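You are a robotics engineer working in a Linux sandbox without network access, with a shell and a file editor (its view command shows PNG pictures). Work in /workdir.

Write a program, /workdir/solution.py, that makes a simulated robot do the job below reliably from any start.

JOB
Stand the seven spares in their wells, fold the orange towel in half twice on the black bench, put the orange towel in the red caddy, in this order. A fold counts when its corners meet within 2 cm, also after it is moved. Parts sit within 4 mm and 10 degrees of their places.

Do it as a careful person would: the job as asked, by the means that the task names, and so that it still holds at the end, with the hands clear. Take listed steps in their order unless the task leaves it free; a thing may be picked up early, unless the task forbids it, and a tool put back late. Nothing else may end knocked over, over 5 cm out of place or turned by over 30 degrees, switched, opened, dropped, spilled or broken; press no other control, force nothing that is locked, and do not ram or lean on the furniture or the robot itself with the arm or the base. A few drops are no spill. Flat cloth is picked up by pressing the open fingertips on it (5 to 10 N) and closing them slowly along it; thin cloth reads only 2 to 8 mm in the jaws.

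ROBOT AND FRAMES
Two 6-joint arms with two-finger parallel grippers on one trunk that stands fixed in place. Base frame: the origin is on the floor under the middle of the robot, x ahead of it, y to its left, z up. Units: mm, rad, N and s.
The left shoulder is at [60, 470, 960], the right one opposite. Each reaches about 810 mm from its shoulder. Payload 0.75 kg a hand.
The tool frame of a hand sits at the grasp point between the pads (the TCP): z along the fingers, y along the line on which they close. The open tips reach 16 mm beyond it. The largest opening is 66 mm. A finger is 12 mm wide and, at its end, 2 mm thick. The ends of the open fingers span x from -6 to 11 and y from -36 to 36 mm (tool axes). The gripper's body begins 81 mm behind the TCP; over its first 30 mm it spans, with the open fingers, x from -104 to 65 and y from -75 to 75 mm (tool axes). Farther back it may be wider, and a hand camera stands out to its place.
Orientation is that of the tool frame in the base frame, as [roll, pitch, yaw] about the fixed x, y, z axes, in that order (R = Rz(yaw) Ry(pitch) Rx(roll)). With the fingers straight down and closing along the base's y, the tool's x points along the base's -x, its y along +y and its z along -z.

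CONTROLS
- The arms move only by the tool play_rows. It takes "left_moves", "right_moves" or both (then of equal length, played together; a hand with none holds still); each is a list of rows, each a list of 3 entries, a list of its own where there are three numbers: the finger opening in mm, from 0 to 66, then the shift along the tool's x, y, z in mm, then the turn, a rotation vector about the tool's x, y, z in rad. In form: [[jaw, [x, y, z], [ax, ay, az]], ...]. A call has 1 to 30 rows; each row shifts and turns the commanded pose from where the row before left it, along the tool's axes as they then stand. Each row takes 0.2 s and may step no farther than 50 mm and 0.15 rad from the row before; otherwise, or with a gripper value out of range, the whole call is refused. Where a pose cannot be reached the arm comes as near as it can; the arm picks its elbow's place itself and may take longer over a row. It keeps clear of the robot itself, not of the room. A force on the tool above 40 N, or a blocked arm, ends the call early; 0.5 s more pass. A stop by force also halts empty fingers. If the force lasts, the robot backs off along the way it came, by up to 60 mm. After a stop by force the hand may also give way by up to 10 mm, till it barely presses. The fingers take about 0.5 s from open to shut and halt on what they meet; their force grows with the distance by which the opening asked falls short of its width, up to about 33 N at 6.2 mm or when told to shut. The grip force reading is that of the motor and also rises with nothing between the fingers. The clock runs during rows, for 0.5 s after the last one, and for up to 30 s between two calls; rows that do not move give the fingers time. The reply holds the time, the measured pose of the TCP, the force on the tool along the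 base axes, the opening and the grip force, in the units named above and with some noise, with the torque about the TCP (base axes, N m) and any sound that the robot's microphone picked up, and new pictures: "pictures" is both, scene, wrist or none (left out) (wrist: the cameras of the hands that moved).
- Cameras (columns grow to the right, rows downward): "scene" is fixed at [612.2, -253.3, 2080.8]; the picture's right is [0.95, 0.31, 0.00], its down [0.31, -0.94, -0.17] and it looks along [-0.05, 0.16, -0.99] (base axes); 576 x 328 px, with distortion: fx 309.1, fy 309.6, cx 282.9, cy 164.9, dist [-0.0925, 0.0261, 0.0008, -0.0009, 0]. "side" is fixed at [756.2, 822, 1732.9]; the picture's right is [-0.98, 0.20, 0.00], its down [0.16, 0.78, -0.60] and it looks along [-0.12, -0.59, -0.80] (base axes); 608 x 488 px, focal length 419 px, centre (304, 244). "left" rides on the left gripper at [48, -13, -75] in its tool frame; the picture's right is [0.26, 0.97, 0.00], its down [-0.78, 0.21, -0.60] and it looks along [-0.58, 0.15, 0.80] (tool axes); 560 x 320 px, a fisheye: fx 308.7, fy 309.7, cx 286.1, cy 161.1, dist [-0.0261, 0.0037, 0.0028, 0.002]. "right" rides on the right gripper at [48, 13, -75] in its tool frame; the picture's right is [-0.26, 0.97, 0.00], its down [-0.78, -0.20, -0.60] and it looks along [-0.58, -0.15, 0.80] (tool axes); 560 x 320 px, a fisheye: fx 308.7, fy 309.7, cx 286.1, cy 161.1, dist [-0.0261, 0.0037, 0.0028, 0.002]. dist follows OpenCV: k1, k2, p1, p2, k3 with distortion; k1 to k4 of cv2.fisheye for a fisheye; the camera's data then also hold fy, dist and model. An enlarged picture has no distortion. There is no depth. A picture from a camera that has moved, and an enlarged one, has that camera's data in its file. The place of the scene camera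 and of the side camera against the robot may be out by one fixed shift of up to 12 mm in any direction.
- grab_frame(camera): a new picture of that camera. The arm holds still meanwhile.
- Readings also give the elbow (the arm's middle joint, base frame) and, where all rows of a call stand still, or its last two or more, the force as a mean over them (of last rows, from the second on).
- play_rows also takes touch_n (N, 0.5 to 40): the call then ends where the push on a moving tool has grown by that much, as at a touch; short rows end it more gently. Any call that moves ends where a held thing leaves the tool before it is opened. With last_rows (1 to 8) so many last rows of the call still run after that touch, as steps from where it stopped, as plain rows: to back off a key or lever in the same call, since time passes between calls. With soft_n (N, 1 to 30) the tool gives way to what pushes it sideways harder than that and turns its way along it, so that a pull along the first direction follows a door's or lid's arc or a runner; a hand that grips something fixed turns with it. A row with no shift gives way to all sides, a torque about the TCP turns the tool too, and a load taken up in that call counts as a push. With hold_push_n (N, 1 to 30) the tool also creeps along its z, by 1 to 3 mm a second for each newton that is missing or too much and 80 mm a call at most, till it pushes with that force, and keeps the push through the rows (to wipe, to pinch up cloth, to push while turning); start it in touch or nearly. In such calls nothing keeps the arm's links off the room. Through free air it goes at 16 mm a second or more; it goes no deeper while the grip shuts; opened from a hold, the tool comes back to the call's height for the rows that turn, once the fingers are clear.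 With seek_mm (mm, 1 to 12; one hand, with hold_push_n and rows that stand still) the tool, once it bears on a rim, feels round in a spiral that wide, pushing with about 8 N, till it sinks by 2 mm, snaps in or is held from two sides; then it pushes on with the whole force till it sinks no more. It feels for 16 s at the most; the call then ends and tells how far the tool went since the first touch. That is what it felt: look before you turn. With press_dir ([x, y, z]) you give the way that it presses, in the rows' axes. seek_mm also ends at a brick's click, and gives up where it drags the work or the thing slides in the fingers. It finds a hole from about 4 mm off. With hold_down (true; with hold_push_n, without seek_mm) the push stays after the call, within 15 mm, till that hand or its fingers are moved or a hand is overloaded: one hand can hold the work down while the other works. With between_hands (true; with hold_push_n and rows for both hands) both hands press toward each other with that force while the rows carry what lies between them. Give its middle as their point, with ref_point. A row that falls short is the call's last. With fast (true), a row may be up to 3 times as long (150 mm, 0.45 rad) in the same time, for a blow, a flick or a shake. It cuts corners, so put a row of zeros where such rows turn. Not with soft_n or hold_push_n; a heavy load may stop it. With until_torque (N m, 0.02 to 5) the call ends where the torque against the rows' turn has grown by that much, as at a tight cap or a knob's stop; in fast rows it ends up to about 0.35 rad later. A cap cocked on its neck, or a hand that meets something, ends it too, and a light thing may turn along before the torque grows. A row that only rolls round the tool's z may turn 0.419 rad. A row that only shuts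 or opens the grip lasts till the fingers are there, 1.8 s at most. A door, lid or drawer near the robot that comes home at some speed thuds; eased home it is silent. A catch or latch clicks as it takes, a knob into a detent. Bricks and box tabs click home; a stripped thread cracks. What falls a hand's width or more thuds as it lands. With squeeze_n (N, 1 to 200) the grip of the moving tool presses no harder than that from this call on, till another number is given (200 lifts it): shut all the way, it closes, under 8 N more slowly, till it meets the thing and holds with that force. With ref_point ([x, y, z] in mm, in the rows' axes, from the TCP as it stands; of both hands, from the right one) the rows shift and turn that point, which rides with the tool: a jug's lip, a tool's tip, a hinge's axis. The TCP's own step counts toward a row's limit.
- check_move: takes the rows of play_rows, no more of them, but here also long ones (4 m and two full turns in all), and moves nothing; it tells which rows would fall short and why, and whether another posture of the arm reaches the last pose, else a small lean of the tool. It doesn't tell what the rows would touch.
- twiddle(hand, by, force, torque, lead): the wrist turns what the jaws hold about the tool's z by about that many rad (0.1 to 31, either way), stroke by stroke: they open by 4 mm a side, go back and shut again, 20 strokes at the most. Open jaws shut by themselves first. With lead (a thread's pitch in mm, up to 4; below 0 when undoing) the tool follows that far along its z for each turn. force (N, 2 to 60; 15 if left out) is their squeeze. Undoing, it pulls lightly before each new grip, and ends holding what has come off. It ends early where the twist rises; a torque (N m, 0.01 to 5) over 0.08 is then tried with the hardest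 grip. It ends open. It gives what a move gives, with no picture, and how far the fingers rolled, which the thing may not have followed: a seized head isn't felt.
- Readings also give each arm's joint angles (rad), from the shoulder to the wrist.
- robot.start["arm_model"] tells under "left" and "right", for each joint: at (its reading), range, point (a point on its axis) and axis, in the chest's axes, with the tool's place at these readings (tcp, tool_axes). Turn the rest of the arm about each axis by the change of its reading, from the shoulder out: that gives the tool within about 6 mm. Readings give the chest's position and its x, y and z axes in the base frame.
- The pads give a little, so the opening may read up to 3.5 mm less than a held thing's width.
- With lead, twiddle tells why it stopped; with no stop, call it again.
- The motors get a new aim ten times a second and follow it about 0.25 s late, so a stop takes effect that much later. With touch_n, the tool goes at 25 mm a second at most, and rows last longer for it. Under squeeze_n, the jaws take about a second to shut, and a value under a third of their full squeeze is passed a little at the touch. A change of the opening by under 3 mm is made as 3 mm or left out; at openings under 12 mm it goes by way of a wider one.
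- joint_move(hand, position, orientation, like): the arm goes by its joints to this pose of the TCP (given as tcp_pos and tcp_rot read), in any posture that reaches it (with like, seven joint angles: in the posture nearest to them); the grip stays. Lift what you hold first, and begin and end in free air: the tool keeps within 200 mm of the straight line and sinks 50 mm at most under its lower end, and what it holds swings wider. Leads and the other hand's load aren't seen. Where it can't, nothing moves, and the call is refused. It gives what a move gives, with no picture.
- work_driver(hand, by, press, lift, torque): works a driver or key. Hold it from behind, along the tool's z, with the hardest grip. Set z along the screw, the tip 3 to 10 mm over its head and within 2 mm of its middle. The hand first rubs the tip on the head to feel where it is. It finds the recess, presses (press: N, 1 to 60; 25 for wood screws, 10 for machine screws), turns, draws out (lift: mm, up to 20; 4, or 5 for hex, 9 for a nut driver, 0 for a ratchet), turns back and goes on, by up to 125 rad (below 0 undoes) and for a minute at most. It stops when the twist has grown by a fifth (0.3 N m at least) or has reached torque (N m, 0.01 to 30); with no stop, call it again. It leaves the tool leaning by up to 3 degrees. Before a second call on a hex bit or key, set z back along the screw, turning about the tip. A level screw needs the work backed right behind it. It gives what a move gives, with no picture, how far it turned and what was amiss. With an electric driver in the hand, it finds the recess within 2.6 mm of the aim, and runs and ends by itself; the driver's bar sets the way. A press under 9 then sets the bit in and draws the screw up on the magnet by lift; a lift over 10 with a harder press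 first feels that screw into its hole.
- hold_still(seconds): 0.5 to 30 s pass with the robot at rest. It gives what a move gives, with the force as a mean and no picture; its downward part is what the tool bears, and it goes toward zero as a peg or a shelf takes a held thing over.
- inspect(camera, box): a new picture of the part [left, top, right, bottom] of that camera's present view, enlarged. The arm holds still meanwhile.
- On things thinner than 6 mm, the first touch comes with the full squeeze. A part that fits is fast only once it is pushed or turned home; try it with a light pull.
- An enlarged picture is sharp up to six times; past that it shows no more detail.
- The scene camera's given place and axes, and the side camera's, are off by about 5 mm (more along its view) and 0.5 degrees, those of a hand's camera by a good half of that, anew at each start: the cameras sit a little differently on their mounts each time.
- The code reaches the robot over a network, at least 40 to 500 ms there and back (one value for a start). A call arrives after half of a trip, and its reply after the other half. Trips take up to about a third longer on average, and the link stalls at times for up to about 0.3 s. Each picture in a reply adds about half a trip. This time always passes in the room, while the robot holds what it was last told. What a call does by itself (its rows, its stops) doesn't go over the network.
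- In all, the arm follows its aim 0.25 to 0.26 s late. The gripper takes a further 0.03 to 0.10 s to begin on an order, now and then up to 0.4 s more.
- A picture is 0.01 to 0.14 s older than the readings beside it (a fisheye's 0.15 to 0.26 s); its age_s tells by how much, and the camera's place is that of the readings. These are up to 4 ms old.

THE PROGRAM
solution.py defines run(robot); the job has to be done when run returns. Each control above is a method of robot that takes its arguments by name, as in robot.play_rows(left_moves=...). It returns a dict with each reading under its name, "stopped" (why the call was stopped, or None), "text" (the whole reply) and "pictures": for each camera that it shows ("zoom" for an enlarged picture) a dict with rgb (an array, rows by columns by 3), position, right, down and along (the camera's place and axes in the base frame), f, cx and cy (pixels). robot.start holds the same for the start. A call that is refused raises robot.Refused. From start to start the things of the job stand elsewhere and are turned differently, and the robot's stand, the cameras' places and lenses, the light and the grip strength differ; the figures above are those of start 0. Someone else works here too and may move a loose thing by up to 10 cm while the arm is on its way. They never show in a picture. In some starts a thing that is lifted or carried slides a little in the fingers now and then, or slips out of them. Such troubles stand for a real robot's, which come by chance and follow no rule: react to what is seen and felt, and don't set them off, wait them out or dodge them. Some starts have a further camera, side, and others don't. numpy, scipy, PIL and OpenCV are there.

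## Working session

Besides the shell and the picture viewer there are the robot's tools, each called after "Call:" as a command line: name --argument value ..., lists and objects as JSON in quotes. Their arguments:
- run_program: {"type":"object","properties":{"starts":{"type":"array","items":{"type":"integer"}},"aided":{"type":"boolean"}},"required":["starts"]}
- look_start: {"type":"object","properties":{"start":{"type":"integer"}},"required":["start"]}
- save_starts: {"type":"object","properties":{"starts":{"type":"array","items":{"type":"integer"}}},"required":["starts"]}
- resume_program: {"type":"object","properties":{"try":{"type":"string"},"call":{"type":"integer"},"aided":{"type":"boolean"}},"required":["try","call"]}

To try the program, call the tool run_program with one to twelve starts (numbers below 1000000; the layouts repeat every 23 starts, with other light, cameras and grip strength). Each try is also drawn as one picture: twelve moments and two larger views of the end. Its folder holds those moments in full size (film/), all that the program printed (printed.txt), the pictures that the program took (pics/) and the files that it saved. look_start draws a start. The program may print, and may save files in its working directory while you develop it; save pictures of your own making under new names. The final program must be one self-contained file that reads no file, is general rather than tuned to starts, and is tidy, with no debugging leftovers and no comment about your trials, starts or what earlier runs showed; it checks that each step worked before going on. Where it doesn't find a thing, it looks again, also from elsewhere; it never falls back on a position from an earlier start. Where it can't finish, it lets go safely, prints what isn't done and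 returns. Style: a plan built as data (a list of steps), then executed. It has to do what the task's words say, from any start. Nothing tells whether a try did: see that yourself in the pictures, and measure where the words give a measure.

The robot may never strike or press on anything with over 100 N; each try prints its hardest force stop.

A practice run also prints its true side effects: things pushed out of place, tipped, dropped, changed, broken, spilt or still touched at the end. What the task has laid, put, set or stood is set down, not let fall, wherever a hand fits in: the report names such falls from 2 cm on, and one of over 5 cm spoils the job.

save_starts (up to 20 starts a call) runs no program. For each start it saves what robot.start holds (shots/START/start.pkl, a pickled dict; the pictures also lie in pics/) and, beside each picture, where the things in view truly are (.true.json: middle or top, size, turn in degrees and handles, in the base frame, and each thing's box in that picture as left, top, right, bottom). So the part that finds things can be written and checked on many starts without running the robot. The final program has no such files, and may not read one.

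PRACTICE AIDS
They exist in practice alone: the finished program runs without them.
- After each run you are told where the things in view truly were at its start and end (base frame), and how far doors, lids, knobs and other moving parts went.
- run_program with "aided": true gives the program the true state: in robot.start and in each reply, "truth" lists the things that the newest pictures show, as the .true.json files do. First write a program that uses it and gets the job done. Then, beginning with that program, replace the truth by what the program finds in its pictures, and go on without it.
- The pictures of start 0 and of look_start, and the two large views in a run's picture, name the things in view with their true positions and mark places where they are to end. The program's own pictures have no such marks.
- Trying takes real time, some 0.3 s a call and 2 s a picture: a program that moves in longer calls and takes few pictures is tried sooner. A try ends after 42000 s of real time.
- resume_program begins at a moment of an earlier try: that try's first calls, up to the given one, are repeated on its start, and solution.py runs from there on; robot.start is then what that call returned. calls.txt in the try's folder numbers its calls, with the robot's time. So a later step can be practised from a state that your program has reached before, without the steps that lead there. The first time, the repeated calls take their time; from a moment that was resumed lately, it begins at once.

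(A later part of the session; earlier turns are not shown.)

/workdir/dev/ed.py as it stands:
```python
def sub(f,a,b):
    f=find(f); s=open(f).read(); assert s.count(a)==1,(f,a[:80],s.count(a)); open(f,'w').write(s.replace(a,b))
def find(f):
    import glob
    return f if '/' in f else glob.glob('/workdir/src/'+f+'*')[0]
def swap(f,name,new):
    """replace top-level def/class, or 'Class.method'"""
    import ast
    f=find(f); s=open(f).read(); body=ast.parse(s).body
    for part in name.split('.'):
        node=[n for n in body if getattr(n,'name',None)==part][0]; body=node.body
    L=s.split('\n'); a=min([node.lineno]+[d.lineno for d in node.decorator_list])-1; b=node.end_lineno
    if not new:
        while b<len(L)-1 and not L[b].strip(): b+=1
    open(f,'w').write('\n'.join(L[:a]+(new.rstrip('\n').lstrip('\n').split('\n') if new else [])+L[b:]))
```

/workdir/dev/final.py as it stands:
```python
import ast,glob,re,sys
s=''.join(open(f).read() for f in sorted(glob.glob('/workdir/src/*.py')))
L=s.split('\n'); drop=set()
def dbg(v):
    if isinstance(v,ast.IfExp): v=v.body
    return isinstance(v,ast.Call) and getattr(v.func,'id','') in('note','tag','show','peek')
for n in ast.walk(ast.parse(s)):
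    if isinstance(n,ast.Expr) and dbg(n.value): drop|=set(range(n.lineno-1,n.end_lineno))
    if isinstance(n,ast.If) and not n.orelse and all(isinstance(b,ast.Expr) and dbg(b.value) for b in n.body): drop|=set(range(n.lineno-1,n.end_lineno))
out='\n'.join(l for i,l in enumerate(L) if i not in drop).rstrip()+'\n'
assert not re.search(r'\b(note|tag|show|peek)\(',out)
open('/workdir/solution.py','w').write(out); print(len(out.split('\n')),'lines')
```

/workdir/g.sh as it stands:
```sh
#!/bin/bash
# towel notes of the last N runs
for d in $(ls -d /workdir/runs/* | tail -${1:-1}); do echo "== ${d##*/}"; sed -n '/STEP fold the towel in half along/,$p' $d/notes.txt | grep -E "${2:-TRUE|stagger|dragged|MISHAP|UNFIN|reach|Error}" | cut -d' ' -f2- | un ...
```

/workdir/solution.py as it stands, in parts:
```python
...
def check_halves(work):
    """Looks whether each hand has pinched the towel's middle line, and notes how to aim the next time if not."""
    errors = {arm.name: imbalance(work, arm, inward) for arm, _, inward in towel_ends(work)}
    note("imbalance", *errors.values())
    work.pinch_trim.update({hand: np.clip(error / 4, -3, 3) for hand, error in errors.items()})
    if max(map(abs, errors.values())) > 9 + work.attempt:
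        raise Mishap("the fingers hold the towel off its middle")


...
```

Call:
run_program --starts '[278,279,280,281,282,283,284,285,286,287]' --aided true

```text
start 278: the program ran to its end; ended at 1015 s after 645 calls; force stops 0; side effects: none; picture: runs/093_start278/film.png
truly, at the start (base frame, mm): grease pot middle [699.0, 455.0, 755.0], turned 80.0 degrees; small descaler bottle middle [432.0, 474.0, 773.0], turned -34.0 degrees; yellow thermostat carton middle [617.0, 261.0, 766.0], turned 150.0 degrees; drain valve middle [603.0, 509.0, 760.0], turned 113.0 degrees; anode rod middle [537.0, 320.0, 780.0], turned -52.0 degrees; sealant stick middle [454.0, 340.0, 767.0], turned 81.0 degrees; blue lamp carton middle [319.0, 273.0, 759.0], turned -91.0 degrees; orange towel middle [502.0, 10.0, 736.0], its own corners [[375.0, -190.0, 734.0], [628.0, -187.0, 737.0], [623.0, 210.0, 734.0], [379.0, 208.0, 734.0]], 98% lying open; black bench top [629.0, -24.0, 732.0], turned -91.0 degrees; red caddy top [484.0, -416.0, 735.0], turned -91.0 degrees; red caddy middle [485.0, -380.0, 746.0], turned -91.0 degrees
truly, at the end (base frame, mm): grease pot middle [627.0, -272.0, 759.0], turned 3.0 degrees; small descaler bottle middle [572.0, -272.0, 777.0], turned -80.0 degrees; yellow thermostat carton middle [526.0, -270.0, 770.0], turned 89.0 degrees; drain valve middle [479.0, -270.0, 763.0], turned 72.0 degrees; anode rod middle [435.0, -267.0, 784.0], turned -113.0 degrees; sealant stick middle [391.0, -267.0, 771.0], turned 36.0 degrees; blue lamp carton middle [346.0, -266.0, 763.0], turned 179.0 degrees; orange towel middle [483.0, -415.0, 747.0], its own corners [[384.0, -360.0, 744.0], [385.0, -366.0, 738.0], [392.0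, -358.0, 756.0], [380.0, -357.0, 751.0]], 27% lying open; black bench top [629.0, -24.0, 732.0], turned -91.0 degrees; red caddy top [484.0, -416.0, 735.0], turned -91.0 degrees

start 279: the program ran to its end; ended at 1146 s after 670 calls; force stops 0; side effects: none; picture: runs/093_start279/film.png
truly, at the start (base frame, mm): grease pot middle [379.0, 482.0, 757.0], turned -90.0 degrees; small descaler bottle middle [553.0, 282.0, 775.0], turned -37.0 degrees; yellow thermostat carton middle [680.0, 249.0, 768.0], turned -58.0 degrees; drain valve middle [676.0, 334.0, 761.0], turned 17.0 degrees; anode rod middle [475.0, 347.0, 782.0], turned -121.0 degrees; sealant stick middle [421.0, 428.0, 769.0], turned -96.0 degrees; blue lamp carton middle [394.0, 297.0, 761.0], turned 23.0 degrees; orange towel middle [459.0, 49.0, 738.0], its own corners [[358.0, -165.0, 736.0], [608.0, -132.0, 739.0], [555.0, 262.0, 736.0], [313.0, 231.0, 736.0]], 97% lying open; black bench top [593.0, -2.0, 733.0], turned -92.0 degrees; red caddy top [445.0, -393.0, 737.0], turned -92.0 degrees; red caddy middle [446.0, -357.0, 748.0], turned -92.0 degrees
truly, at the end (base frame, mm): grease pot middle [589.0, -251.0, 761.0], turned 113.0 degrees; small descaler bottle middle [536.0, -248.0, 779.0], turned -99.0 degrees; yellow thermostat carton middle [487.0, -249.0, 772.0], turned -92.0 degrees; drain valve middle [441.0, -246.0, 765.0], turned -75.0 degrees; anode rod middle [397.0, -244.0, 786.0], turned 163.0 degrees; sealant stick middle [354.0, -243.0, 773.0], turned 175.0 degrees; blue lamp carton middle [309.0, -243.0, 765.0], turned -1.0 degrees; orange towel middle [439.0, -391.0, 749.0], its own corners [[337.0, -338.0, 746.0], [337.0, -339.0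, 740.0], [348.0, -342.0, 759.0], [335.0, -342.0, 755.0]], 27% lying open; black bench top [593.0, -2.0, 733.0], turned -92.0 degrees; red caddy top [445.0, -393.0, 737.0], turned -92.0 degrees
While trying to stand the grease pot in its well: the grease pot isn't where it was seen
While trying to fold the towel in half along its length: the fingers hold the towel off its middle

start 280: the program ran to its end; ended at 1071 s after 645 calls; force stops 0; side effects: none; picture: runs/093_start280/film.png
truly, at the start (base frame, mm): grease pot middle [420.0, 323.0, 771.0], turned 46.0 degrees; small descaler bottle middle [289.0, 490.0, 789.0], turned 40.0 degrees; yellow thermostat carton middle [391.0, 439.0, 782.0], turned 123.0 degrees; drain valve middle [294.0, 571.0, 776.0], turned 87.0 degrees; anode rod middle [275.0, 391.0, 796.0], turned -94.0 degrees; sealant stick middle [702.0, 420.0, 783.0], turned -34.0 degrees; blue lamp carton middle [572.0, 433.0, 775.0], turned 19.0 degrees; orange towel middle [449.0, 48.0, 752.0], its own corners [[339.0, -162.0, 750.0], [591.0, -139.0, 753.0], [554.0, 257.0, 750.0], [311.0, 236.0, 750.0]], 97% lying open; black bench top [588.0, 26.0, 747.0], turned -89.0 degrees; red caddy top [459.0, -372.0, 751.0], turned -89.0 degrees; red caddy middle [459.0, -336.0, 762.0], turned -89.0 degrees
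truly, at the end (base frame, mm): grease pot middle [597.0, -224.0, 775.0], turned -13.0 degrees; small descaler bottle middle [541.0, -224.0, 793.0], turned -79.0 degrees; yellow thermostat carton middle [496.0, -224.0, 786.0], turned -90.0 degrees; drain valve middle [448.0, -224.0, 779.0], turned -17.0 degrees; anode rod middle [404.0, -226.0, 800.0], turned -107.0 degrees; sealant stick middle [361.0, -227.0, 787.0], turned -138.0 degrees; blue lamp carton middle [316.0, -227.0, 779.0], turned -89.0 degrees; orange towel middle [454.0, -369.0, 763.0], its own corners [[353.0, -320.0, 760.0], [353.0, -321.0, 754.0], [360.0, -324.0, 775.0], [348.0, -320.0, 767.0]], 27% lying open; black bench top [588.0, 26.0, 747.0], turned -89.0 degrees; red caddy top [460.0, -372.0, 751.0], turned -89.0 degrees

start 281: the program ran to its end; ended at 1066 s after 674 calls; force stops 0; side effects: none; picture: runs/093_start281/film.png
truly, at the start (base frame, mm): grease pot middle [325.0, 302.0, 774.0], turned -62.0 degrees; small descaler bottle middle [519.0, 427.0, 792.0], turned -102.0 degrees; yellow thermostat carton middle [279.0, 387.0, 785.0], turned 71.0 degrees; drain valve middle [569.0, 349.0, 778.0], turned -110.0 degrees; anode rod middle [440.0, 438.0, 798.0], turned -76.0 degrees; sealant stick middle [526.0, 491.0, 786.0], turned 84.0 degrees; blue lamp carton middle [648.0, 123.0, 777.0], turned -68.0 degrees; orange towel middle [436.0, 16.0, 755.0], its own corners [[312.0, -186.0, 753.0], [564.0, -180.0, 755.0], [554.0, 217.0, 753.0], [310.0, 213.0, 753.0]], 97% lying open; black bench top [534.0, -29.0, 750.0], turned -94.0 degrees; red caddy top [372.0, -415.0, 754.0], turned -94.0 degrees; red caddy middle [375.0, -379.0, 765.0],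 turned -94.0 degrees
truly, at the end (base frame, mm): grease pot middle [522.0, -277.0, 778.0], turned -141.0 degrees; small descaler bottle middle [467.0, -274.0, 796.0], turned -137.0 degrees; yellow thermostat carton middle [420.0, -271.0, 789.0], turned -94.0 degrees; drain valve middle [374.0, -268.0, 782.0], turned 144.0 degrees; anode rod middle [329.0, -266.0, 802.0], turned -171.0 degrees; sealant stick middle [286.0, -261.0, 790.0], turned 2.0 degrees; blue lamp carton middle [242.0, -259.0, 781.0], turned -93.0 degrees; orange towel middle [372.0, -412.0, 765.0], its own corners [[272.0, -359.0, 762.0], [274.0, -358.0, 757.0], [278.0, -363.0, 775.0], [267.0, -363.0, 769.0]], 27% lying open; black bench top [534.0, -29.0, 750.0], turned -94.0 degrees; red caddy top [372.0, -415.0, 754.0], turned -94.0 degrees; red caddy middle [375.0, -379.0, 765.0], turned -94.0 degrees
While trying to stand the descaler bottle in its well: the left hand lost its hold
While trying to fold the towel in half along its length: the fingers hold the towel off its middle

start 282: the program ran to its end; ended at 1025 s after 643 calls; force stops 0; side effects: none; picture: runs/093_start282/film.png
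truly, at the start (base frame, mm): grease pot middle [499.0, 285.0, 767.0], turned 77.0 degrees; small descaler bottle middle [423.0, 320.0, 785.0], turned -180.0 degrees; yellow thermostat carton middle [712.0, 207.0, 778.0], turned -84.0 degrees; drain valve middle [442.0, 455.0, 772.0], turned -147.0 degrees; anode rod middle [312.0, 341.0, 792.0], turned -107.0 degrees; sealant stick middle [575.0, 544.0, 779.0], turned 19.0 degrees; blue lamp carton middle [388.0, 443.0, 771.0], turned 57.0 degrees; orange towel middle [418.0, 7.0, 748.0], its own corners [[288.0, -191.0, 746.0], [541.0, -193.0, 749.0], [543.0, 205.0, 746.0], [299.0, 208.0, 746.0]], 97% lying open; black bench top [586.0, -19.0, 743.0], turned -94.0 degrees; red caddy top [425.0, -405.0, 747.0], turned -94.0 degrees; red caddy middle [428.0, -369.0, 758.0], turned -94.0 degrees
truly, at the end (base frame, mm): grease pot middle [574.0, -267.0, 771.0], turned 14.0 degrees; small descaler bottle middle [520.0, -263.0, 789.0], turned 117.0 degrees; yellow thermostat carton middle [472.0, -260.0, 782.0], turned -94.0 degrees; drain valve middle [426.0, -258.0, 775.0], turned 88.0 degrees; anode rod middle [381.0, -254.0, 796.0], turned -169.0 degrees; sealant stick middle [339.0, -252.0, 783.0], turned -75.0 degrees; blue lamp carton middle [293.0, -249.0, 775.0], turned -3.0 degrees; orange towel middle [422.0, -404.0, 759.0], its own corners [[331.0, -342.0, 756.0], [331.0, -344.0, 750.0], [335.0, -345.0, 769.0], [319.0, -348.0, 761.0]], 27% lying open; black bench top [586.0, -19.0, 743.0], turned -94.0 degrees; red caddy top [425.0, -405.0, 747.0], turned -94.0 degrees; red caddy middle [428.0, -369.0, 758.0], turned -94.0 degrees

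start 283: the program ran to its end; ended at 1148 s after 656 calls; force stops 0; side effects: none; picture: runs/093_start283/film.png
truly, at the start (base frame, mm): grease pot middle [394.0, 276.0, 774.0], turned 18.0 degrees; small descaler bottle middle [441.0, 398.0, 792.0], turned 7.0 degrees; yellow thermostat carton middle [599.0, 276.0, 785.0], turned -148.0 degrees; drain valve middle [595.0, 352.0, 778.0], turned -19.0 degrees; anode rod middle [381.0, 449.0, 798.0], turned -53.0 degrees; sealant stick middle [328.0, 491.0, 786.0], turned 149.0 degrees; blue lamp carton middle [569.0, 403.0, 777.0], turned 153.0 degrees; orange towel middle [449.0, 17.0, 754.0], its own corners [[331.0, -188.0, 753.0], [583.0, -175.0, 755.0], [562.0, 222.0, 753.0], [318.0, 210.0, 753.0]], 97% lying open; black bench top [574.0, -6.0, 750.0], turned -92.0 degrees; red caddy top [428.0, -398.0, 754.0], turned -92.0 degrees; red caddy middle [429.0, -362.0, 765.0], turned -92.0 degrees; rumpled blue t-shirt middle [524.0, 1031.0, 759.0], its own corners (two of the hem, then the upper outer ends) [[673.0, 1258.0, 751.0], [543.0, 1445.0, 752.0], [311.0, 1032.0, 757.0], [666.0, 688.0, 751.0]], the middle of its top edge [327.0, 833.0, 751.0], 53% lying open
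truly, at the end (base frame, mm): grease pot middle [572.0, -254.0, 778.0], turned -43.0 degrees; small descaler bottle middle [518.0, -252.0, 796.0], turned -70.0 degrees; yellow thermostat carton middle [470.0, -251.0, 789.0], turned 88.0 degrees; drain valve middle [425.0, -250.0, 782.0], turned -75.0 degrees; anode rod middle [379.0, -248.0, 802.0], turned -108.0 degrees; sealant stick middle [336.0, -247.0, 790.0], turned 49.0 degrees; blue lamp carton middle [292.0, -247.0, 781.0], turned 90.0 degrees; orange towel middle [417.0, -397.0, 765.0], its own corners [[314.0, -352.0, 762.0], [314.0, -352.0, 757.0], [322.0, -348.0, 774.0], [312.0, -346.0, 769.0]], 27% lying open; black bench top [574.0, -6.0, 750.0], turned -92.0 degrees; red caddy top [428.0, -397.0, 754.0], turned -92.0 degrees; red caddy middle [429.0, -361.0, 765.0], turned -92.0 degrees
While trying to stand the anode rod in its well: the left hand lost its hold

start 284: the program ran to its end; ended at 1277 s after 647 calls; force stops 0; side effects: none; picture: runs/093_start284/film.png
truly, at the start (base frame, mm): grease pot middle [456.0, 415.0, 769.0], turned 16.0 degrees; small descaler bottle middle [613.0, 549.0, 787.0], turned -63.0 degrees; yellow thermostat carton middle [549.0, 533.0, 780.0], turned -169.0 degrees; drain valve middle [350.0, 371.0, 774.0], turned -157.0 degrees; anode rod middle [294.0, 417.0, 794.0], turned -49.0 degrees; sealant stick middle [642.0, 442.0, 781.0], turned -66.0 degrees; blue lamp carton middle [357.0, 454.0, 773.0], turned -64.0 degrees; orange towel middle [477.0, 72.0, 750.0], its own corners [[362.0, -135.0, 748.0], [614.0, -118.0, 751.0], [587.0, 279.0, 748.0], [343.0, 263.0, 748.0]], 97% lying open; black bench top [620.0,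 61.0, 745.0], turned -84.0 degrees; red caddy top [527.0, -347.0, 749.0], turned -84.0 degrees; rumpled blue t-shirt middle [433.0, 1082.0, 755.0], its own corners (two of the hem, then the upper outer ends) [[552.0, 1327.0, 747.0], [398.0, 1495.0, 748.0], [223.0, 1055.0, 752.0], [619.0, 760.0, 747.0]], the middle of its top edge [264.0, 859.0, 747.0], 53% lying open; red caddy middle [523.0, -311.0, 760.0], turned -84.0 degrees
truly, at the end (base frame, mm): grease pot middle [650.0, -186.0, 773.0], turned -21.0 degrees; small descaler bottle middle [597.0, -191.0, 791.0], turned -151.0 degrees; yellow thermostat carton middle [550.0, -195.0, 784.0], turned 96.0 degrees; drain valve middle [503.0, -200.0, 777.0], turned 67.0 degrees; anode rod middle [459.0, -205.0, 798.0], turned -113.0 degrees; sealant stick middle [416.0, -210.0, 785.0], turned -147.0 degrees; blue lamp carton middle [371.0, -215.0, 777.0], turned -174.0 degrees; orange towel middle [523.0, -348.0, 761.0], its own corners [[418.0, -320.0, 758.0], [418.0, -319.0, 752.0], [418.0, -317.0, 770.0], [408.0, -322.0, 765.0]], 27% lying open; black bench top [620.0, 61.0, 745.0], turned -84.0 degrees; red caddy top [526.0, -346.0, 749.0], turned -84.0 degrees
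While trying to stand the anode rod in its well: the left hand lost its hold

start 285: the program ran to its end; ended at 1161 s after 624 calls; force stops 0; side effects: none; picture: runs/093_start285/film.png
truly, at the start (base frame, mm): grease pot middle [574.0, 405.0, 758.0], turned 140.0 degrees; small descaler bottle middle [339.0, 331.0, 776.0], turned -164.0 degrees; yellow thermostat carton middle [498.0, 363.0, 769.0], turned 14.0 degrees; drain valve middle [471.0, 285.0, 762.0], turned 32.0 degrees; anode rod middle [372.0, 420.0, 782.0], turned -96.0 degrees; sealant stick middle [398.0, 491.0, 770.0], turned -119.0 degrees; blue lamp carton middle [565.0, 492.0, 761.0], turned 84.0 degrees; orange towel middle [492.0, 20.0, 738.0], its own corners [[380.0, -188.0, 737.0], [631.0, -168.0, 739.0], [598.0, 229.0, 737.0], [355.0, 209.0, 737.0]], 98% lying open; black bench top [613.0, -6.0, 734.0], turned -88.0 degrees; red caddy top [491.0, -406.0, 738.0], turned -88.0 degrees; red caddy middle [490.0, -370.0, 749.0], turned -88.0 degrees
truly, at the end (base frame, mm): grease pot middle [626.0, -253.0, 762.0], turned 68.0 degrees; small descaler bottle middle [572.0, -257.0, 780.0], turned 93.0 degrees; yellow thermostat carton middle [525.0, -259.0, 773.0], turned -88.0 degrees; drain valve middle [478.0, -259.0, 766.0], turned 33.0 degrees; anode rod middle [432.0, -261.0, 786.0], turned -111.0 degrees; sealant stick middle [390.0, -262.0, 774.0], turned 151.0 degrees; blue lamp carton middle [345.0, -264.0, 765.0], turned 3.0 degrees; orange towel middle [486.0, -401.0, 749.0], its own corners [[382.0, -357.0, 746.0], [384.0, -356.0, 741.0], [389.0, -359.0, 758.0], [377.0, -363.0, 754.0]], 27% lying open; black bench top [613.0, -6.0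, 734.0], turned -88.0 degrees; red caddy top [491.0, -406.0, 738.0], turned -88.0 degrees

start 286: the program ran to its end; ended at 1250 s after 636 calls; force stops 0; side effects: none; picture: runs/093_start286/film.png
truly, at the start (base frame, mm): grease pot middle [331.0, 346.0, 759.0], turned 78.0 degrees; small descaler bottle middle [394.0, 554.0, 777.0], turned -109.0 degrees; yellow thermostat carton middle [540.0, 447.0, 770.0], turned -114.0 degrees; drain valve middle [315.0, 418.0, 763.0], turned -159.0 degrees; anode rod middle [503.0, 359.0, 783.0], turned -93.0 degrees; sealant stick middle [426.0, 327.0, 771.0], turned 92.0 degrees; blue lamp carton middle [445.0, 471.0, 762.0], turned 170.0 degrees; orange towel middle [454.0, 78.0, 739.0], its own corners [[359.0, -140.0, 738.0], [609.0, -99.0, 740.0], [543.0, 294.0, 738.0], [302.0, 255.0, 738.0]], 97% lying open; black bench top [628.0, 54.0, 735.0], turned -84.0 degrees; red caddy top [535.0, -354.0, 739.0], turned -84.0 degrees; red caddy middle [531.0, -318.0, 750.0], turned -84.0 degrees
truly, at the end (base frame, mm): grease pot middle [658.0, -194.0, 763.0], turned 25.0 degrees; small descaler bottle middle [604.0, -200.0, 781.0], turned 152.0 degrees; yellow thermostat carton middle [558.0, -203.0, 774.0], turned -83.0 degrees; drain valve middle [512.0, -208.0, 767.0], turned 73.0 degrees; anode rod middle [467.0, -214.0, 787.0], turned -130.0 degrees; sealant stick middle [424.0, -217.0, 775.0], turned 34.0 degrees; blue lamp carton middle [380.0, -223.0, 766.0], turned 96.0 degrees; orange towel middle [532.0, -350.0, 750.0], its own corners [[427.0, -313.0, 747.0], [426.0, -314.0, 741.0], [433.0, -312.0, 759.0], [423.0, -315.0, 754.0]], 26% lying open; black bench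 top [628.0, 54.0, 735.0], turned -84.0 degrees; red caddy top [535.0, -354.0, 739.0], turned -84.0 degrees

start 287: the program ran to its end; ended at 1203 s after 660 calls; force stops 0; side effects: none; picture: runs/093_start287/film.png
truly, at the start (base frame, mm): grease pot middle [566.0, 523.0, 762.0], turned 147.0 degrees; small descaler bottle middle [474.0, 415.0, 780.0], turned -117.0 degrees; yellow thermostat carton middle [655.0, 282.0, 773.0], turned -20.0 degrees; drain valve middle [536.0, 438.0, 766.0], turned -95.0 degrees; anode rod middle [433.0, 334.0, 787.0], turned -82.0 degrees; sealant stick middle [549.0, 342.0, 774.0], turned 52.0 degrees; blue lamp carton middle [484.0, 287.0, 766.0], turned 25.0 degrees; orange towel middle [526.0, 26.0, 743.0], its own corners [[421.0, -187.0, 741.0], [672.0, -158.0, 744.0], [625.0, 237.0, 741.0], [383.0, 210.0, 741.0]], 97% lying open; black bench top [651.0, 5.0, 738.0], turned -88.0 degrees; red caddy top [527.0, -395.0, 742.0], turned -88.0 degrees; red caddy middle [526.0, -359.0, 753.0], turned -88.0 degrees
truly, at the end (base frame, mm): grease pot middle [662.0, -243.0, 766.0], turned 43.0 degrees; small descaler bottle middle [609.0, -245.0, 784.0], turned 170.0 degrees; yellow thermostat carton middle [562.0, -245.0, 777.0], turned -88.0 degrees; drain valve middle [515.0, -248.0, 770.0], turned -179.0 degrees; anode rod middle [470.0, -250.0, 791.0], turned -159.0 degrees; sealant stick middle [427.0, -250.0, 778.0], turned -25.0 degrees; blue lamp carton middle [382.0, -252.0, 770.0], turned 1.0 degrees; orange towel middle [522.0, -382.0, 755.0], its own corners [[421.0, -346.0, 751.0], [421.0, -348.0, 745.0], [424.0, -347.0, 763.0], [408.0, -355.0, 760.0]], 26% lying open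; black bench top [651.0, 5.0, 738.0], turned -88.0 degrees; red caddy top [527.0, -394.0, 742.0], turned -88.0 degrees
While trying to fold the towel in half along its length: the fingers hold the towel off its middle
```

```bash
cd /workdir; ./g.sh 10 "imbalance|MISHAP|spread|reach" | tr '\n' ' ' | sed 's/==/\n/g'; cd dev; python3 tw.py 93 93 0
```

```text
 093_start278 spread 0 False imbalance 1.56 5.33 
 093_start279 spread 0 False imbalance 0.37 9.92 MISHAP fold the towel in half along its length the fingers hold the towel off its middle spread 0 False imbalance 1.58 2.13 
 093_start280 spread 0 False imbalance 1.15 8.48 
 093_start281 spread 0 False imbalance 0.58 9.73 MISHAP fold the towel in half along its length the fingers hold the towel off its middle spread 0 False imbalance 0.45 4.77 
 093_start282 spread 0 False imbalance -0.95 5.76 
 093_start283 spread 0 False imbalance -0.90 4.76 
 093_start284 spread 0 False imbalance 2.67 6.88 
 093_start285 spread 0 False imbalance 3.38 5.31 
 093_start286 spread 0 False imbalance 1.47 8.36 
 093_start287 spread 0 False imbalance 4.69 9.14 MISHAP fold the towel in half along its length the fingers hold the towel off its middle spread 0 False imbalance 0.14 6.06 93/278 4.10,3.80 f1 -9,-1 -5,0 | f2 -9,3 -12,1 -9,12 | s1 -9,3 -12,1 -9,12 | end -1,6 -5,9 7,8 =12 [8, 10] [-1, 3]
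93/279 4.00,4.30 f1 -2,-2 -9,-1 | f2 -5,2 -4,-3 -2,11 | s1 -2,3 -1,0 -2,9 | end 0,1 -2,-3 11,-3 =13 [14, 9, 12] [-9, 3]
93/280 4.00,4.30 f1 -2,1 -4,-1 | f2 -3,1 -6,-2 -2,8 | s1 -3,1 -6,-2 -2,8 | end 0,1 -5,1 7,-3 =13 [6, 7] [3, 3]
93/281 4.00,4.20 f1 -4,0 -5,0 | f2 -4,2 -2,-2 -3,8 | s1 -3,2 -1,0 -2,6 | end -2,-1 -7,-5 4,-5 =11 [10, 6, 9] [-1, 3]
93/282 4.10,4.10 f1 -4,0 -5,1 | f2 -4,4 -5,-5 -4,11 | s1 -4,3 -4,-6 -4,9 | end 0,2 -12,-4 4,-1 =16 [12, 8, 13] [-1, 1]
93/283 4.10,4.10 f1 -2,-1 -2,0 | f2 -4,3 -10,0 -6,13 | s1 -3,5 -9,5 -7,13 | end 0,0 -2,6 8,4 =10 [15, 8, 10] [1, 3]
93/284 4.30,7.30 f1 -2,-3 -4,-1 | f2 -4,1 -5,-9 -7,3 | s1 -4,2 -6,-2 -9,6 | end 0,-1 -10,-3 0,2 =11 [11, 5, 8] [3, -6]
93/285 4.00,4.00 f1 -4,0 -6,1 | f2 -6,3 -2,-7 -3,8 | s1 -5,2 0,-3 -3,4 | end -2,-1 -7,-7 5,-3 =13 [14, 8, 14] [3, 3]
93/286 4.40,4.40 f1 -4,1 -4,0 | f2 -4,2 -4,-5 -5,8 | s1 -5,4 -4,3 -6,9 | end 1,1 -3,-1 7,2 =10 [10, 4, 9] [1, 3]
93/287 4.00,4.00 f1 -4,0 -4,0 | f2 -4,1 -4,-12 -5,5 | s1 -4,1 -2,-12 -4,5 | end 0,2 -13,-7 3,1 =18 [13, 9, 12] [-2, 0]
10 [11. 12. 13. 16.] [11. 11. 12. 13. 13. 13. 16. 18.]
```

```bash
cd /workdir/dev; python3 - <<'E'
from ed import *
sub('90',"> 9 + work.attempt:","> 11 + work.attempt:")
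E
cd ..; python3 dev/final.py && python3 dev/lint.py solution.py full; cp solution.py dev/final_v3.py
```

```text
2677 lines
unused local flanks eye
long lines []
```

Call:
run_program --starts '[288,289,290,291,292,293,294,295,296,297,298,299]'

```text
start 288: the program ran to its end; ended at 982 s after 620 calls; force stops 0; side effects: none; picture: runs/094_start288/film.png
truly, at the start (base frame, mm): grease pot middle [745.0, 412.0, 759.0], turned -14.0 degrees; small descaler bottle middle [354.0, 252.0, 777.0], turned -155.0 degrees; yellow thermostat carton middle [593.0, 444.0, 770.0], turned -68.0 degrees; drain valve middle [391.0, 356.0, 763.0], turned 165.0 degrees; anode rod middle [550.0, 243.0, 784.0], turned -63.0 degrees; sealant stick middle [503.0, 277.0, 771.0], turned -33.0 degrees; blue lamp carton middle [493.0, 363.0, 763.0], turned -79.0 degrees; orange towel middle [445.0, -8.0, 740.0], its own corners [[308.0, -202.0, 738.0], [560.0, -212.0, 740.0], [576.0, 185.0, 738.0], [332.0, 196.0, 738.0]], 97% lying open; black bench top [618.0, -73.0, 735.0], turned -96.0 degrees; red caddy top [441.0, -452.0, 739.0], turned -96.0 degrees; red caddy middle [445.0, -416.0, 750.0], turned -96.0 degrees
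truly, at the end (base frame, mm): grease pot middle [596.0, -321.0, 763.0], turned -92.0 degrees; small descaler bottle middle [541.0, -315.0, 781.0], turned 171.0 degrees; yellow thermostat carton middle [495.0, -311.0, 774.0], turned 83.0 degrees; drain valve middle [448.0, -305.0, 767.0], turned 159.0 degrees; anode rod middle [403.0, -300.0, 788.0], turned -100.0 degrees; sealant stick middle [361.0, -295.0, 775.0], turned -98.0 degrees; blue lamp carton middle [316.0, -290.0, 767.0], turned 174.0 degrees; orange towel middle [436.0, -455.0, 752.0], its own corners [[342.0, -404.0, 746.0], [340.0, -409.0, 742.0], [349.0, -397.0, 758.0], [334.0, -396.0, 755.0]], 26% lying open; black bench top [618.0, -73.0, 735.0], turned -96.0 degrees; red caddy top [441.0, -452.0, 739.0], turned -96.0 degrees
The job is done.

start 289: the program ran to its end; ended at 1053 s after 646 calls; force stops 0; side effects: none; picture: runs/094_start289/film.png
truly, at the start (base frame, mm): grease pot middle [488.0, 455.0, 762.0], turned 32.0 degrees; small descaler bottle middle [412.0, 583.0, 780.0], turned 100.0 degrees; yellow thermostat carton middle [469.0, 321.0, 773.0], turned -99.0 degrees; drain valve middle [610.0, 460.0, 766.0], turned -4.0 degrees; anode rod middle [392.0, 468.0, 786.0], turned -104.0 degrees; sealant stick middle [548.0, 486.0, 774.0], turned -2.0 degrees; blue lamp carton middle [270.0, 334.0, 765.0], turned 144.0 degrees; orange towel middle [499.0, 82.0, 743.0], its own corners [[385.0, -126.0, 741.0], [637.0, -108.0, 743.0], [608.0, 289.0, 741.0], [364.0, 272.0, 741.0]], 96% lying open; black bench top [616.0, 57.0, 738.0], turned -85.0 degrees; red caddy top [515.0, -349.0, 742.0], turned -85.0 degrees; red caddy middle [512.0, -313.0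, 753.0], turned -85.0 degrees
truly, at the end (base frame, mm): grease pot middle [642.0, -190.0, 766.0], turned -113.0 degrees; small descaler bottle middle [588.0, -196.0, 784.0], turned 45.0 degrees; yellow thermostat carton middle [542.0, -199.0, 777.0], turned 95.0 degrees; drain valve middle [494.0, -203.0, 770.0], turned -105.0 degrees; anode rod middle [450.0, -207.0, 790.0], turned -143.0 degrees; sealant stick middle [407.0, -211.0, 778.0], turned -74.0 degrees; blue lamp carton middle [362.0, -214.0, 769.0], turned -175.0 degrees; orange towel middle [510.0, -339.0, 755.0], its own corners [[406.0, -315.0, 750.0], [406.0, -316.0, 745.0], [411.0, -312.0, 762.0], [395.0, -316.0, 759.0]], 25% lying open; black bench top [616.0, 57.0, 738.0], turned -85.0 degrees; red caddy top [515.0, -349.0, 742.0], turned -85.0 degrees
The job is done.

start 290: the program ran to its end; ended at 946 s after 629 calls; force stops 0; side effects: none; picture: runs/094_start290/film.png
truly, at the start (base frame, mm): grease pot middle [398.0, 328.0, 772.0], turned 32.0 degrees; small descaler bottle middle [536.0, 499.0, 790.0], turned 172.0 degrees; yellow thermostat carton middle [472.0, 599.0, 783.0], turned 177.0 degrees; drain valve middle [461.0, 368.0, 776.0], turned 48.0 degrees; anode rod middle [294.0, 340.0, 797.0], turned -89.0 degrees; sealant stick middle [619.0, 226.0, 784.0], turned 8.0 degrees; blue lamp carton middle [447.0, 537.0, 776.0], turned 163.0 degrees; orange towel middle [422.0, 102.0, 753.0], its own corners [[328.0, -115.0, 751.0], [577.0, -74.0, 753.0], [511.0, 318.0, 751.0], [270.0, 279.0, 751.0]], 96% lying open; black bench top [619.0, 60.0, 748.0], turned -83.0 degrees; red caddy top [530.0, -349.0, 752.0], turned -83.0 degrees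; red caddy middle [526.0, -313.0, 763.0], turned -83.0 degrees
truly, at the end (base frame, mm): grease pot middle [652.0, -186.0, 776.0], turned -48.0 degrees; small descaler bottle middle [598.0, -191.0, 794.0], turned 85.0 degrees; yellow thermostat carton middle [552.0, -197.0, 787.0], turned 97.0 degrees; drain valve middle [506.0, -203.0, 780.0], turned -25.0 degrees; anode rod middle [461.0, -208.0, 801.0], turned -126.0 degrees; sealant stick middle [418.0, -213.0, 788.0], turned -46.0 degrees; blue lamp carton middle [372.0, -218.0, 780.0], turned 96.0 degrees; orange towel middle [522.0, -343.0, 764.0], its own corners [[420.0, -307.0, 761.0], [420.0, -307.0, 755.0], [422.0, -311.0, 773.0], [405.0, -316.0, 768.0]], 26% lying open; black bench top [619.0, 60.0, 748.0], turned -83.0 degrees; red caddy top [530.0, -348.0, 752.0], turned -83.0 degrees
The job is done.

start 291: the program ran to its end; ended at 1065 s after 685 calls; force stops 0; side effects: none; picture: runs/094_start291/film.png
truly, at the start (base frame, mm): grease pot middle [548.0, 589.0, 759.0], turned -31.0 degrees; small descaler bottle middle [595.0, 360.0, 777.0], turned -78.0 degrees; yellow thermostat carton middle [412.0, 525.0, 770.0], turned 11.0 degrees; drain valve middle [259.0, 412.0, 763.0], turned 122.0 degrees; anode rod middle [277.0, 484.0, 784.0], turned -101.0 degrees; sealant stick middle [393.0, 338.0, 771.0], turned 38.0 degrees; blue lamp carton middle [329.0, 410.0, 763.0], turned 105.0 degrees; orange towel middle [441.0, 66.0, 740.0], its own corners [[328.0, -143.0, 738.0], [580.0, -123.0, 741.0], [548.0, 273.0, 738.0], [304.0, 255.0, 738.0]], 95% lying open; black bench top [549.0, 47.0, 735.0], turned -86.0 degrees; red caddy top [439.0, -356.0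, 739.0], turned -86.0 degrees; red caddy middle [436.0, -320.0, 750.0], turned -86.0 degrees
truly, at the end (base frame, mm): grease pot middle [568.0, -200.0, 763.0], turned -133.0 degrees; small descaler bottle middle [514.0, -203.0, 781.0], turned -150.0 degrees; yellow thermostat carton middle [467.0, -208.0, 774.0], turned -87.0 degrees; drain valve middle [420.0, -210.0, 767.0], turned -176.0 degrees; anode rod middle [375.0, -214.0, 788.0], turned 172.0 degrees; sealant stick middle [332.0, -215.0, 775.0], turned -34.0 degrees; blue lamp carton middle [289.0, -218.0, 767.0], turned 4.0 degrees; orange towel middle [433.0, -346.0, 752.0], its own corners [[330.0, -306.0, 748.0], [330.0, -307.0, 742.0], [336.0, -304.0, 760.0], [323.0, -314.0, 755.0]], 27% lying open; black bench top [549.0, 47.0, 735.0], turned -86.0 degrees; red caddy top [439.0, -356.0, 739.0], turned -86.0 degrees; red caddy middle [436.0, -320.0, 750.0], turned -86.0 degrees
While trying to stand the drain valve in its well: the right hand lost its hold
The job is done.

start 292: the program ran to its end; ended at 1015 s after 591 calls; force stops 0; side effects: none; picture: runs/094_start292/film.png
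truly, at the start (base frame, mm): grease pot middle [526.0, 411.0, 754.0], turned 21.0 degrees; small descaler bottle middle [477.0, 337.0, 772.0], turned 155.0 degrees; yellow thermostat carton middle [586.0, 277.0, 765.0], turned 13.0 degrees; drain valve middle [336.0, 286.0, 758.0], turned -19.0 degrees; anode rod middle [386.0, 355.0, 779.0], turned -59.0 degrees; sealant stick middle [493.0, 263.0, 766.0], turned -97.0 degrees; blue lamp carton middle [386.0, 251.0, 758.0], turned -53.0 degrees; orange towel middle [482.0, -49.0, 735.0], its own corners [[363.0, -254.0, 733.0], [616.0, -242.0, 735.0], [596.0, 156.0, 733.0], [352.0, 145.0, 733.0]], 97% lying open; black bench top [612.0, -85.0, 730.0], turned -94.0 degrees; red caddy top [450.0, -471.0, 734.0], turned -94.0 degrees; red caddy middle [452.0, -435.0, 745.0], turned -94.0 degrees
truly, at the end (base frame, mm): grease pot middle [599.0, -333.0, 758.0], turned -27.0 degrees; small descaler bottle middle [545.0, -329.0, 776.0], turned 150.0 degrees; yellow thermostat carton middle [497.0, -326.0, 769.0], turned 87.0 degrees; drain valve middle [452.0, -322.0, 762.0], turned -105.0 degrees; anode rod middle [407.0, -321.0, 783.0], turned -169.0 degrees; sealant stick middle [365.0, -317.0, 770.0], turned -175.0 degrees; blue lamp carton middle [319.0, -315.0, 762.0], turned 176.0 degrees; orange towel middle [448.0, -468.0, 746.0], its own corners [[350.0, -414.0, 743.0], [350.0, -413.0, 737.0], [356.0, -418.0, 758.0], [345.0, -415.0, 750.0]], 27% lying open; black bench top [612.0, -85.0, 730.0], turned -94.0 degrees; red caddy top [450.0, -471.0, 734.0], turned -94.0 degrees
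The job is done.

start 293: the program ran to its end; ended at 985 s after 609 calls; force stops 0; side effects: none; picture: runs/094_start293/film.png
truly, at the start (base frame, mm): grease pot middle [552.0, 302.0, 761.0], turned -140.0 degrees; small descaler bottle middle [655.0, 334.0, 779.0], turned 134.0 degrees; yellow thermostat carton middle [291.0, 328.0, 772.0], turned 167.0 degrees; drain valve middle [283.0, 494.0, 765.0], turned -38.0 degrees; anode rod middle [439.0, 411.0, 786.0], turned -90.0 degrees; sealant stick middle [350.0, 363.0, 773.0], turned -79.0 degrees; blue lamp carton middle [420.0, 305.0, 765.0], turned 10.0 degrees; orange towel middle [441.0, 38.0, 742.0], its own corners [[326.0, -169.0, 740.0], [578.0, -152.0, 743.0], [550.0, 245.0, 740.0], [307.0, 229.0, 740.0]], 97% lying open; black bench top [592.0, 19.0, 737.0], turned -89.0 degrees; red caddy top [463.0, -379.0, 741.0], turned -89.0 degrees; red caddy middle [462.0, -343.0, 752.0], turned -89.0 degrees
truly, at the end (base frame, mm): grease pot middle [600.0, -230.0, 765.0], turned 133.0 degrees; small descaler bottle middle [547.0, -231.0, 783.0], turned 63.0 degrees; yellow thermostat carton middle [499.0, -231.0, 776.0], turned 91.0 degrees; drain valve middle [453.0, -233.0, 769.0], turned 151.0 degrees; anode rod middle [406.0, -232.0, 790.0], turned -159.0 degrees; sealant stick middle [365.0, -234.0, 777.0], turned -93.0 degrees; blue lamp carton middle [320.0, -233.0, 769.0], turned -89.0 degrees; orange towel middle [461.0, -374.0, 753.0], its own corners [[361.0, -324.0, 750.0], [360.0, -324.0, 744.0], [366.0, -328.0, 763.0], [357.0, -325.0, 757.0]], 27% lying open; black bench top [592.0, 19.0, 737.0], turned -89.0 degrees; red caddy top [463.0, -379.0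, 741.0], turned -89.0 degrees
The job is done.

start 294: the program ran to its end; ended at 986 s after 662 calls; force stops 0; side effects: none; picture: runs/094_start294/film.png
truly, at the start (base frame, mm): grease pot middle [275.0, 309.0, 755.0], turned 30.0 degrees; small descaler bottle middle [410.0, 282.0, 773.0], turned -123.0 degrees; yellow thermostat carton middle [614.0, 379.0, 766.0], turned 113.0 degrees; drain valve middle [499.0, 349.0, 759.0], turned 36.0 degrees; anode rod middle [373.0, 412.0, 779.0], turned -57.0 degrees; sealant stick middle [589.0, 477.0, 767.0], turned -57.0 degrees; blue lamp carton middle [559.0, 413.0, 758.0], turned -156.0 degrees; orange towel middle [461.0, 39.0, 736.0], its own corners [[296.0, -131.0, 734.0], [544.0, -180.0, 736.0], [621.0, 210.0, 734.0], [381.0, 258.0, 734.0]], 97% lying open; black bench top [568.0, -21.0, 731.0], turned -94.0 degrees; red caddy top [407.0, -407.0, 735.0], turned -94.0 degrees; red caddy middle [409.0, -371.0, 746.0], turned -94.0 degrees
truly, at the end (base frame, mm): grease pot middle [556.0, -269.0, 759.0], turned -33.0 degrees; small descaler bottle middle [502.0, -266.0, 777.0], turned -161.0 degrees; yellow thermostat carton middle [456.0, -262.0, 770.0], turned 86.0 degrees; drain valve middle [408.0, -260.0, 763.0], turned -50.0 degrees; anode rod middle [364.0, -256.0, 783.0], turned -134.0 degrees; sealant stick middle [321.0, -254.0, 771.0], turned -165.0 degrees; blue lamp carton middle [276.0, -250.0, 762.0], turned 87.0 degrees; orange towel middle [407.0, -406.0, 747.0], its own corners [[312.0, -357.0, 743.0], [310.0, -359.0, 738.0], [310.0, -358.0, 755.0], [295.0, -360.0, 751.0]], 26% lying open; black bench top [568.0, -21.0, 731.0], turned -94.0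 degrees; red caddy top [407.0, -407.0, 735.0], turned -94.0 degrees; red caddy middle [409.0, -371.0, 746.0], turned -94.0 degrees
While trying to stand the grease pot in its well: the left hand lost its hold
The job is done.

start 295: the program ran to its end; ended at 1259 s after 618 calls; force stops 0; side effects: none; picture: runs/094_start295/film.png
truly, at the start (base frame, mm): grease pot middle [622.0, 350.0, 757.0], turned 98.0 degrees; small descaler bottle middle [346.0, 362.0, 775.0], turned 58.0 degrees; yellow thermostat carton middle [492.0, 305.0, 768.0], turned -144.0 degrees; drain valve middle [408.0, 294.0, 761.0], turned -60.0 degrees; anode rod middle [404.0, 416.0, 781.0], turned -100.0 degrees; sealant stick middle [730.0, 275.0, 769.0], turned 158.0 degrees; blue lamp carton middle [509.0, 367.0, 760.0], turned -144.0 degrees; orange towel middle [454.0, 7.0, 737.0], its own corners [[295.0, -169.0, 736.0], [544.0, -209.0, 738.0], [607.0, 184.0, 736.0], [366.0, 223.0, 736.0]], 97% lying open; black bench top [608.0, -71.0, 733.0], turned -95.0 degrees; red caddy top [441.0, -454.0, 737.0], turned -95.0 degrees
truly, at the end (base frame, mm): grease pot middle [592.0, -320.0, 761.0], turned 22.0 degrees; small descaler bottle middle [538.0, -314.0, 779.0], turned -19.0 degrees; yellow thermostat carton middle [490.0, -311.0, 772.0], turned 85.0 degrees; drain valve middle [445.0, -306.0, 765.0], turned -81.0 degrees; anode rod middle [400.0, -304.0, 785.0], turned 166.0 degrees; sealant stick middle [357.0, -300.0, 773.0], turned 108.0 degrees; blue lamp carton middle [313.0, -296.0, 764.0], turned 176.0 degrees; orange towel middle [435.0, -455.0, 748.0], its own corners [[340.0, -396.0, 745.0], [341.0, -397.0, 740.0], [343.0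, -398.0, 757.0], [331.0, -396.0, 752.0]], 27% lying open; black bench top [608.0, -71.0, 733.0], turned -95.0 degrees; red caddy top [441.0, -454.0, 737.0], turned -95.0 degrees
The job is done.

start 296: the program ran to its end; ended at 560 s after 442 calls; force stops 0; side effects: none; picture: runs/094_start296/film.png
truly, at the start (base frame, mm): grease pot middle [174.0, 768.0, 768.0], turned 134.0 degrees; small descaler bottle middle [496.0, 531.0, 764.0], turned -90.0 degrees; yellow thermostat carton middle [438.0, 799.0, 779.0], turned 130.0 degrees; drain valve middle [253.0, 613.0, 758.0], turned -50.0 degrees; anode rod middle [121.0, 651.0, 793.0], turned -59.0 degrees; sealant stick middle [-4.0, 658.0, 780.0], turned -68.0 degrees; blue lamp carton middle [363.0, 843.0, 772.0], turned 133.0 degrees; orange towel middle [403.0, 452.0, 749.0], its own corners [[461.0, 223.0, 747.0], [633.0, 408.0, 749.0], [341.0, 678.0, 747.0], [175.0, 499.0, 747.0]], 97% lying open; black bench top [533.0, 503.0, 744.0], turned -47.0 degrees; red caddy top [704.0, 121.0, 748.0], turned -47.0 degrees; red caddy middle [680.0, 147.0, 759.0], turned -47.0 degrees
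truly, at the end (base frame, mm): grease pot middle [707.0, 322.0, 772.0], turned 132.0 degrees; small descaler bottle middle [667.0, 285.0, 790.0], turned -47.0 degrees; yellow thermostat carton middle [632.0, 253.0, 783.0], turned 133.0 degrees; drain valve middle [598.0, 221.0, 776.0], turned -164.0 degrees; anode rod middle [121.0, 651.0, 793.0], turned -59.0 degrees; sealant stick middle [-4.0, 658.0, 780.0], turned -68.0 degrees; blue lamp carton middle [363.0, 843.0, 772.0], turned 133.0 degrees; orange towel middle [403.0, 452.0, 749.0], its own corners [[461.0, 223.0, 747.0], [633.0, 408.0, 749.0], [342.0, 678.0, 747.0], [175.0, 499.0, 747.0]], 97% lying open; black bench top [533.0, 503.0, 744.0], turned -47.0 degrees; red caddy top [705.0, 121.0, 748.0], turned -47.0 degrees
While trying to stand the anode rod in its well: no hand can get at the anode rod
While trying to stand the anode rod in its well: no hand can get at the anode rod
While trying to stand the anode rod in its well: no hand can get at the anode rod
While trying to stand the anode rod in its well: the anode rod was not found
While trying to stand the anode rod in its well: no hand can get at the anode rod
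While trying to stand the anode rod in its well: no hand can get at the anode rod
While trying to stand the anode rod in its well: no hand can get at the anode rod
While trying to stand the anode rod in its well: no hand can get at the anode rod
While trying to stand the anode rod in its well: the anode rod was not found
While trying to stand the anode rod in its well: no hand can get at the anode rod
Stopped: it went wrong 10 times. Not done: stand the anode rod in its well; stand the sealant stick in its well; stand the lamp carton in its well; check that all spares stand in their wells; fold the towel in half along its length; fold the towel in half across; square the towel's corners; put the towel in the caddy; square the towel's corners in the caddy; check that the spares still stand in their wells.

start 297: the program ran to its end; ended at 1284 s after 642 calls; force stops 0; side effects: none; picture: runs/094_start297/film.png
truly, at the start (base frame, mm): grease pot middle [641.0, 234.0, 761.0], turned -48.0 degrees; small descaler bottle middle [490.0, 536.0, 779.0], turned -30.0 degrees; yellow thermostat carton middle [543.0, 296.0, 772.0], turned 7.0 degrees; drain valve middle [385.0, 339.0, 765.0], turned -57.0 degrees; anode rod middle [285.0, 313.0, 785.0], turned -120.0 degrees; sealant stick middle [595.0, 364.0, 773.0], turned -87.0 degrees; blue lamp carton middle [345.0, 259.0, 764.0], turned 118.0 degrees; orange towel middle [420.0, 41.0, 742.0], its own corners [[296.0, -161.0, 740.0], [548.0, -156.0, 742.0], [538.0, 243.0, 740.0], [295.0, 238.0, 740.0]], 97% lying open; black bench top [568.0, -6.0, 737.0], turned -93.0 degrees; red caddy top [414.0, -395.0, 741.0], turned -93.0 degrees; red caddy middle [415.0, -359.0, 752.0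], turned -93.0 degrees
truly, at the end (base frame, mm): grease pot middle [561.0, -255.0, 765.0], turned -126.0 degrees; small descaler bottle middle [507.0, -252.0, 783.0], turned -142.0 degrees; yellow thermostat carton middle [459.0, -251.0, 776.0], turned -92.0 degrees; drain valve middle [412.0, -247.0, 769.0], turned -122.0 degrees; anode rod middle [368.0, -246.0, 789.0], turned -172.0 degrees; sealant stick middle [325.0, -244.0, 777.0], turned -169.0 degrees; blue lamp carton middle [279.0, -240.0, 768.0], turned 87.0 degrees; orange towel middle [412.0, -390.0, 753.0], its own corners [[315.0, -332.0, 750.0], [317.0, -333.0, 744.0], [321.0, -342.0, 763.0], [313.0, -339.0, 758.0]], 26% lying open; black bench top [568.0, -6.0, 737.0], turned -93.0 degrees; red caddy top [414.0, -395.0, 741.0], turned -93.0 degrees; red caddy middle [415.0, -359.0, 752.0], turned -93.0 degrees
While trying to stand the drain valve in its well: the right hand lost its hold
The job is done.

start 298: the program ran to its end; ended at 965 s after 598 calls; force stops 0; side effects: none; picture: runs/094_start298/film.png
truly, at the start (base frame, mm): grease pot middle [652.0, 312.0, 763.0], turned -127.0 degrees; small descaler bottle middle [695.0, 390.0, 781.0], turned 124.0 degrees; yellow thermostat carton middle [451.0, 407.0, 774.0], turned -94.0 degrees; drain valve middle [582.0, 460.0, 767.0], turned 62.0 degrees; anode rod middle [539.0, 402.0, 787.0], turned -84.0 degrees; sealant stick middle [496.0, 313.0, 775.0], turned 121.0 degrees; blue lamp carton middle [417.0, 506.0, 766.0], turned -98.0 degrees; orange towel middle [464.0, 3.0, 744.0], its own corners [[330.0, -192.0, 742.0], [583.0, -199.0, 744.0], [593.0, 199.0, 742.0], [349.0, 206.0, 742.0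]], 97% lying open; black bench top [649.0, -23.0, 739.0], turned -89.0 degrees; red caddy top [520.0, -421.0, 743.0], turned -89.0 degrees
truly, at the end (base frame, mm): grease pot middle [657.0, -271.0, 767.0], turned 165.0 degrees; small descaler bottle middle [604.0, -272.0, 785.0], turned 60.0 degrees; yellow thermostat carton middle [557.0, -272.0, 778.0], turned -89.0 degrees; drain valve middle [510.0, -274.0, 771.0], turned 33.0 degrees; anode rod middle [465.0, -274.0, 791.0], turned -142.0 degrees; sealant stick middle [422.0, -275.0, 779.0], turned 62.0 degrees; blue lamp carton middle [378.0, -276.0, 770.0], turned -178.0 degrees; orange towel middle [516.0, -420.0, 755.0], its own corners [[413.0, -373.0, 752.0], [415.0, -375.0, 746.0], [421.0, -373.0, 764.0], [409.0, -374.0, 759.0]], 27% lying open; black bench top [649.0, -23.0, 739.0], turned -89.0 degrees; red caddy top [520.0, -421.0, 743.0], turned -89.0 degrees
The job is done.

start 299: the program ran to its end; ended at 1098 s after 678 calls; force stops 0; side effects: none; picture: runs/094_start299/film.png
truly, at the start (base frame, mm): grease pot middle [616.0, 389.0, 759.0], turned 169.0 degrees; small descaler bottle middle [665.0, 169.0, 777.0], turned -12.0 degrees; yellow thermostat carton middle [484.0, 342.0, 770.0], turned 51.0 degrees; drain valve middle [375.0, 391.0, 763.0], turned 23.0 degrees; anode rod middle [540.0, 325.0, 783.0], turned -77.0 degrees; sealant stick middle [389.0, 493.0, 771.0], turned 89.0 degrees; blue lamp carton middle [492.0, 274.0, 762.0], turned 52.0 degrees; orange towel middle [505.0, 7.0, 740.0], its own corners [[385.0, -198.0, 738.0], [638.0, -187.0, 740.0], [619.0, 211.0, 738.0], [375.0, 200.0, 738.0]], 97% lying open; black bench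 top [664.0, -25.0, 735.0], turned -92.0 degrees; red caddy top [513.0, -415.0, 739.0], turned -92.0 degrees; red caddy middle [515.0, -379.0, 750.0], turned -92.0 degrees
truly, at the end (base frame, mm): grease pot middle [658.0, -274.0, 763.0], turned 93.0 degrees; small descaler bottle middle [605.0, -272.0, 781.0], turned -90.0 degrees; yellow thermostat carton middle [556.0, -272.0, 774.0], turned -92.0 degrees; drain valve middle [511.0, -269.0, 767.0], turned -75.0 degrees; anode rod middle [466.0, -268.0, 787.0], turned -157.0 degrees; sealant stick middle [422.0, -266.0, 775.0], turned -5.0 degrees; blue lamp carton middle [378.0, -264.0, 766.0], turned -2.0 degrees; orange towel middle [512.0, -413.0, 751.0], its own corners [[414.0, -368.0, 747.0], [413.0, -370.0, 742.0], [419.0, -367.0, 763.0], [402.0, -373.0, 754.0]], 27% lying open; black bench top [664.0, -25.0, 735.0], turned -92.0 degrees; red caddy top [514.0, -417.0, 739.0], turned -92.0 degrees
The job is done.
```

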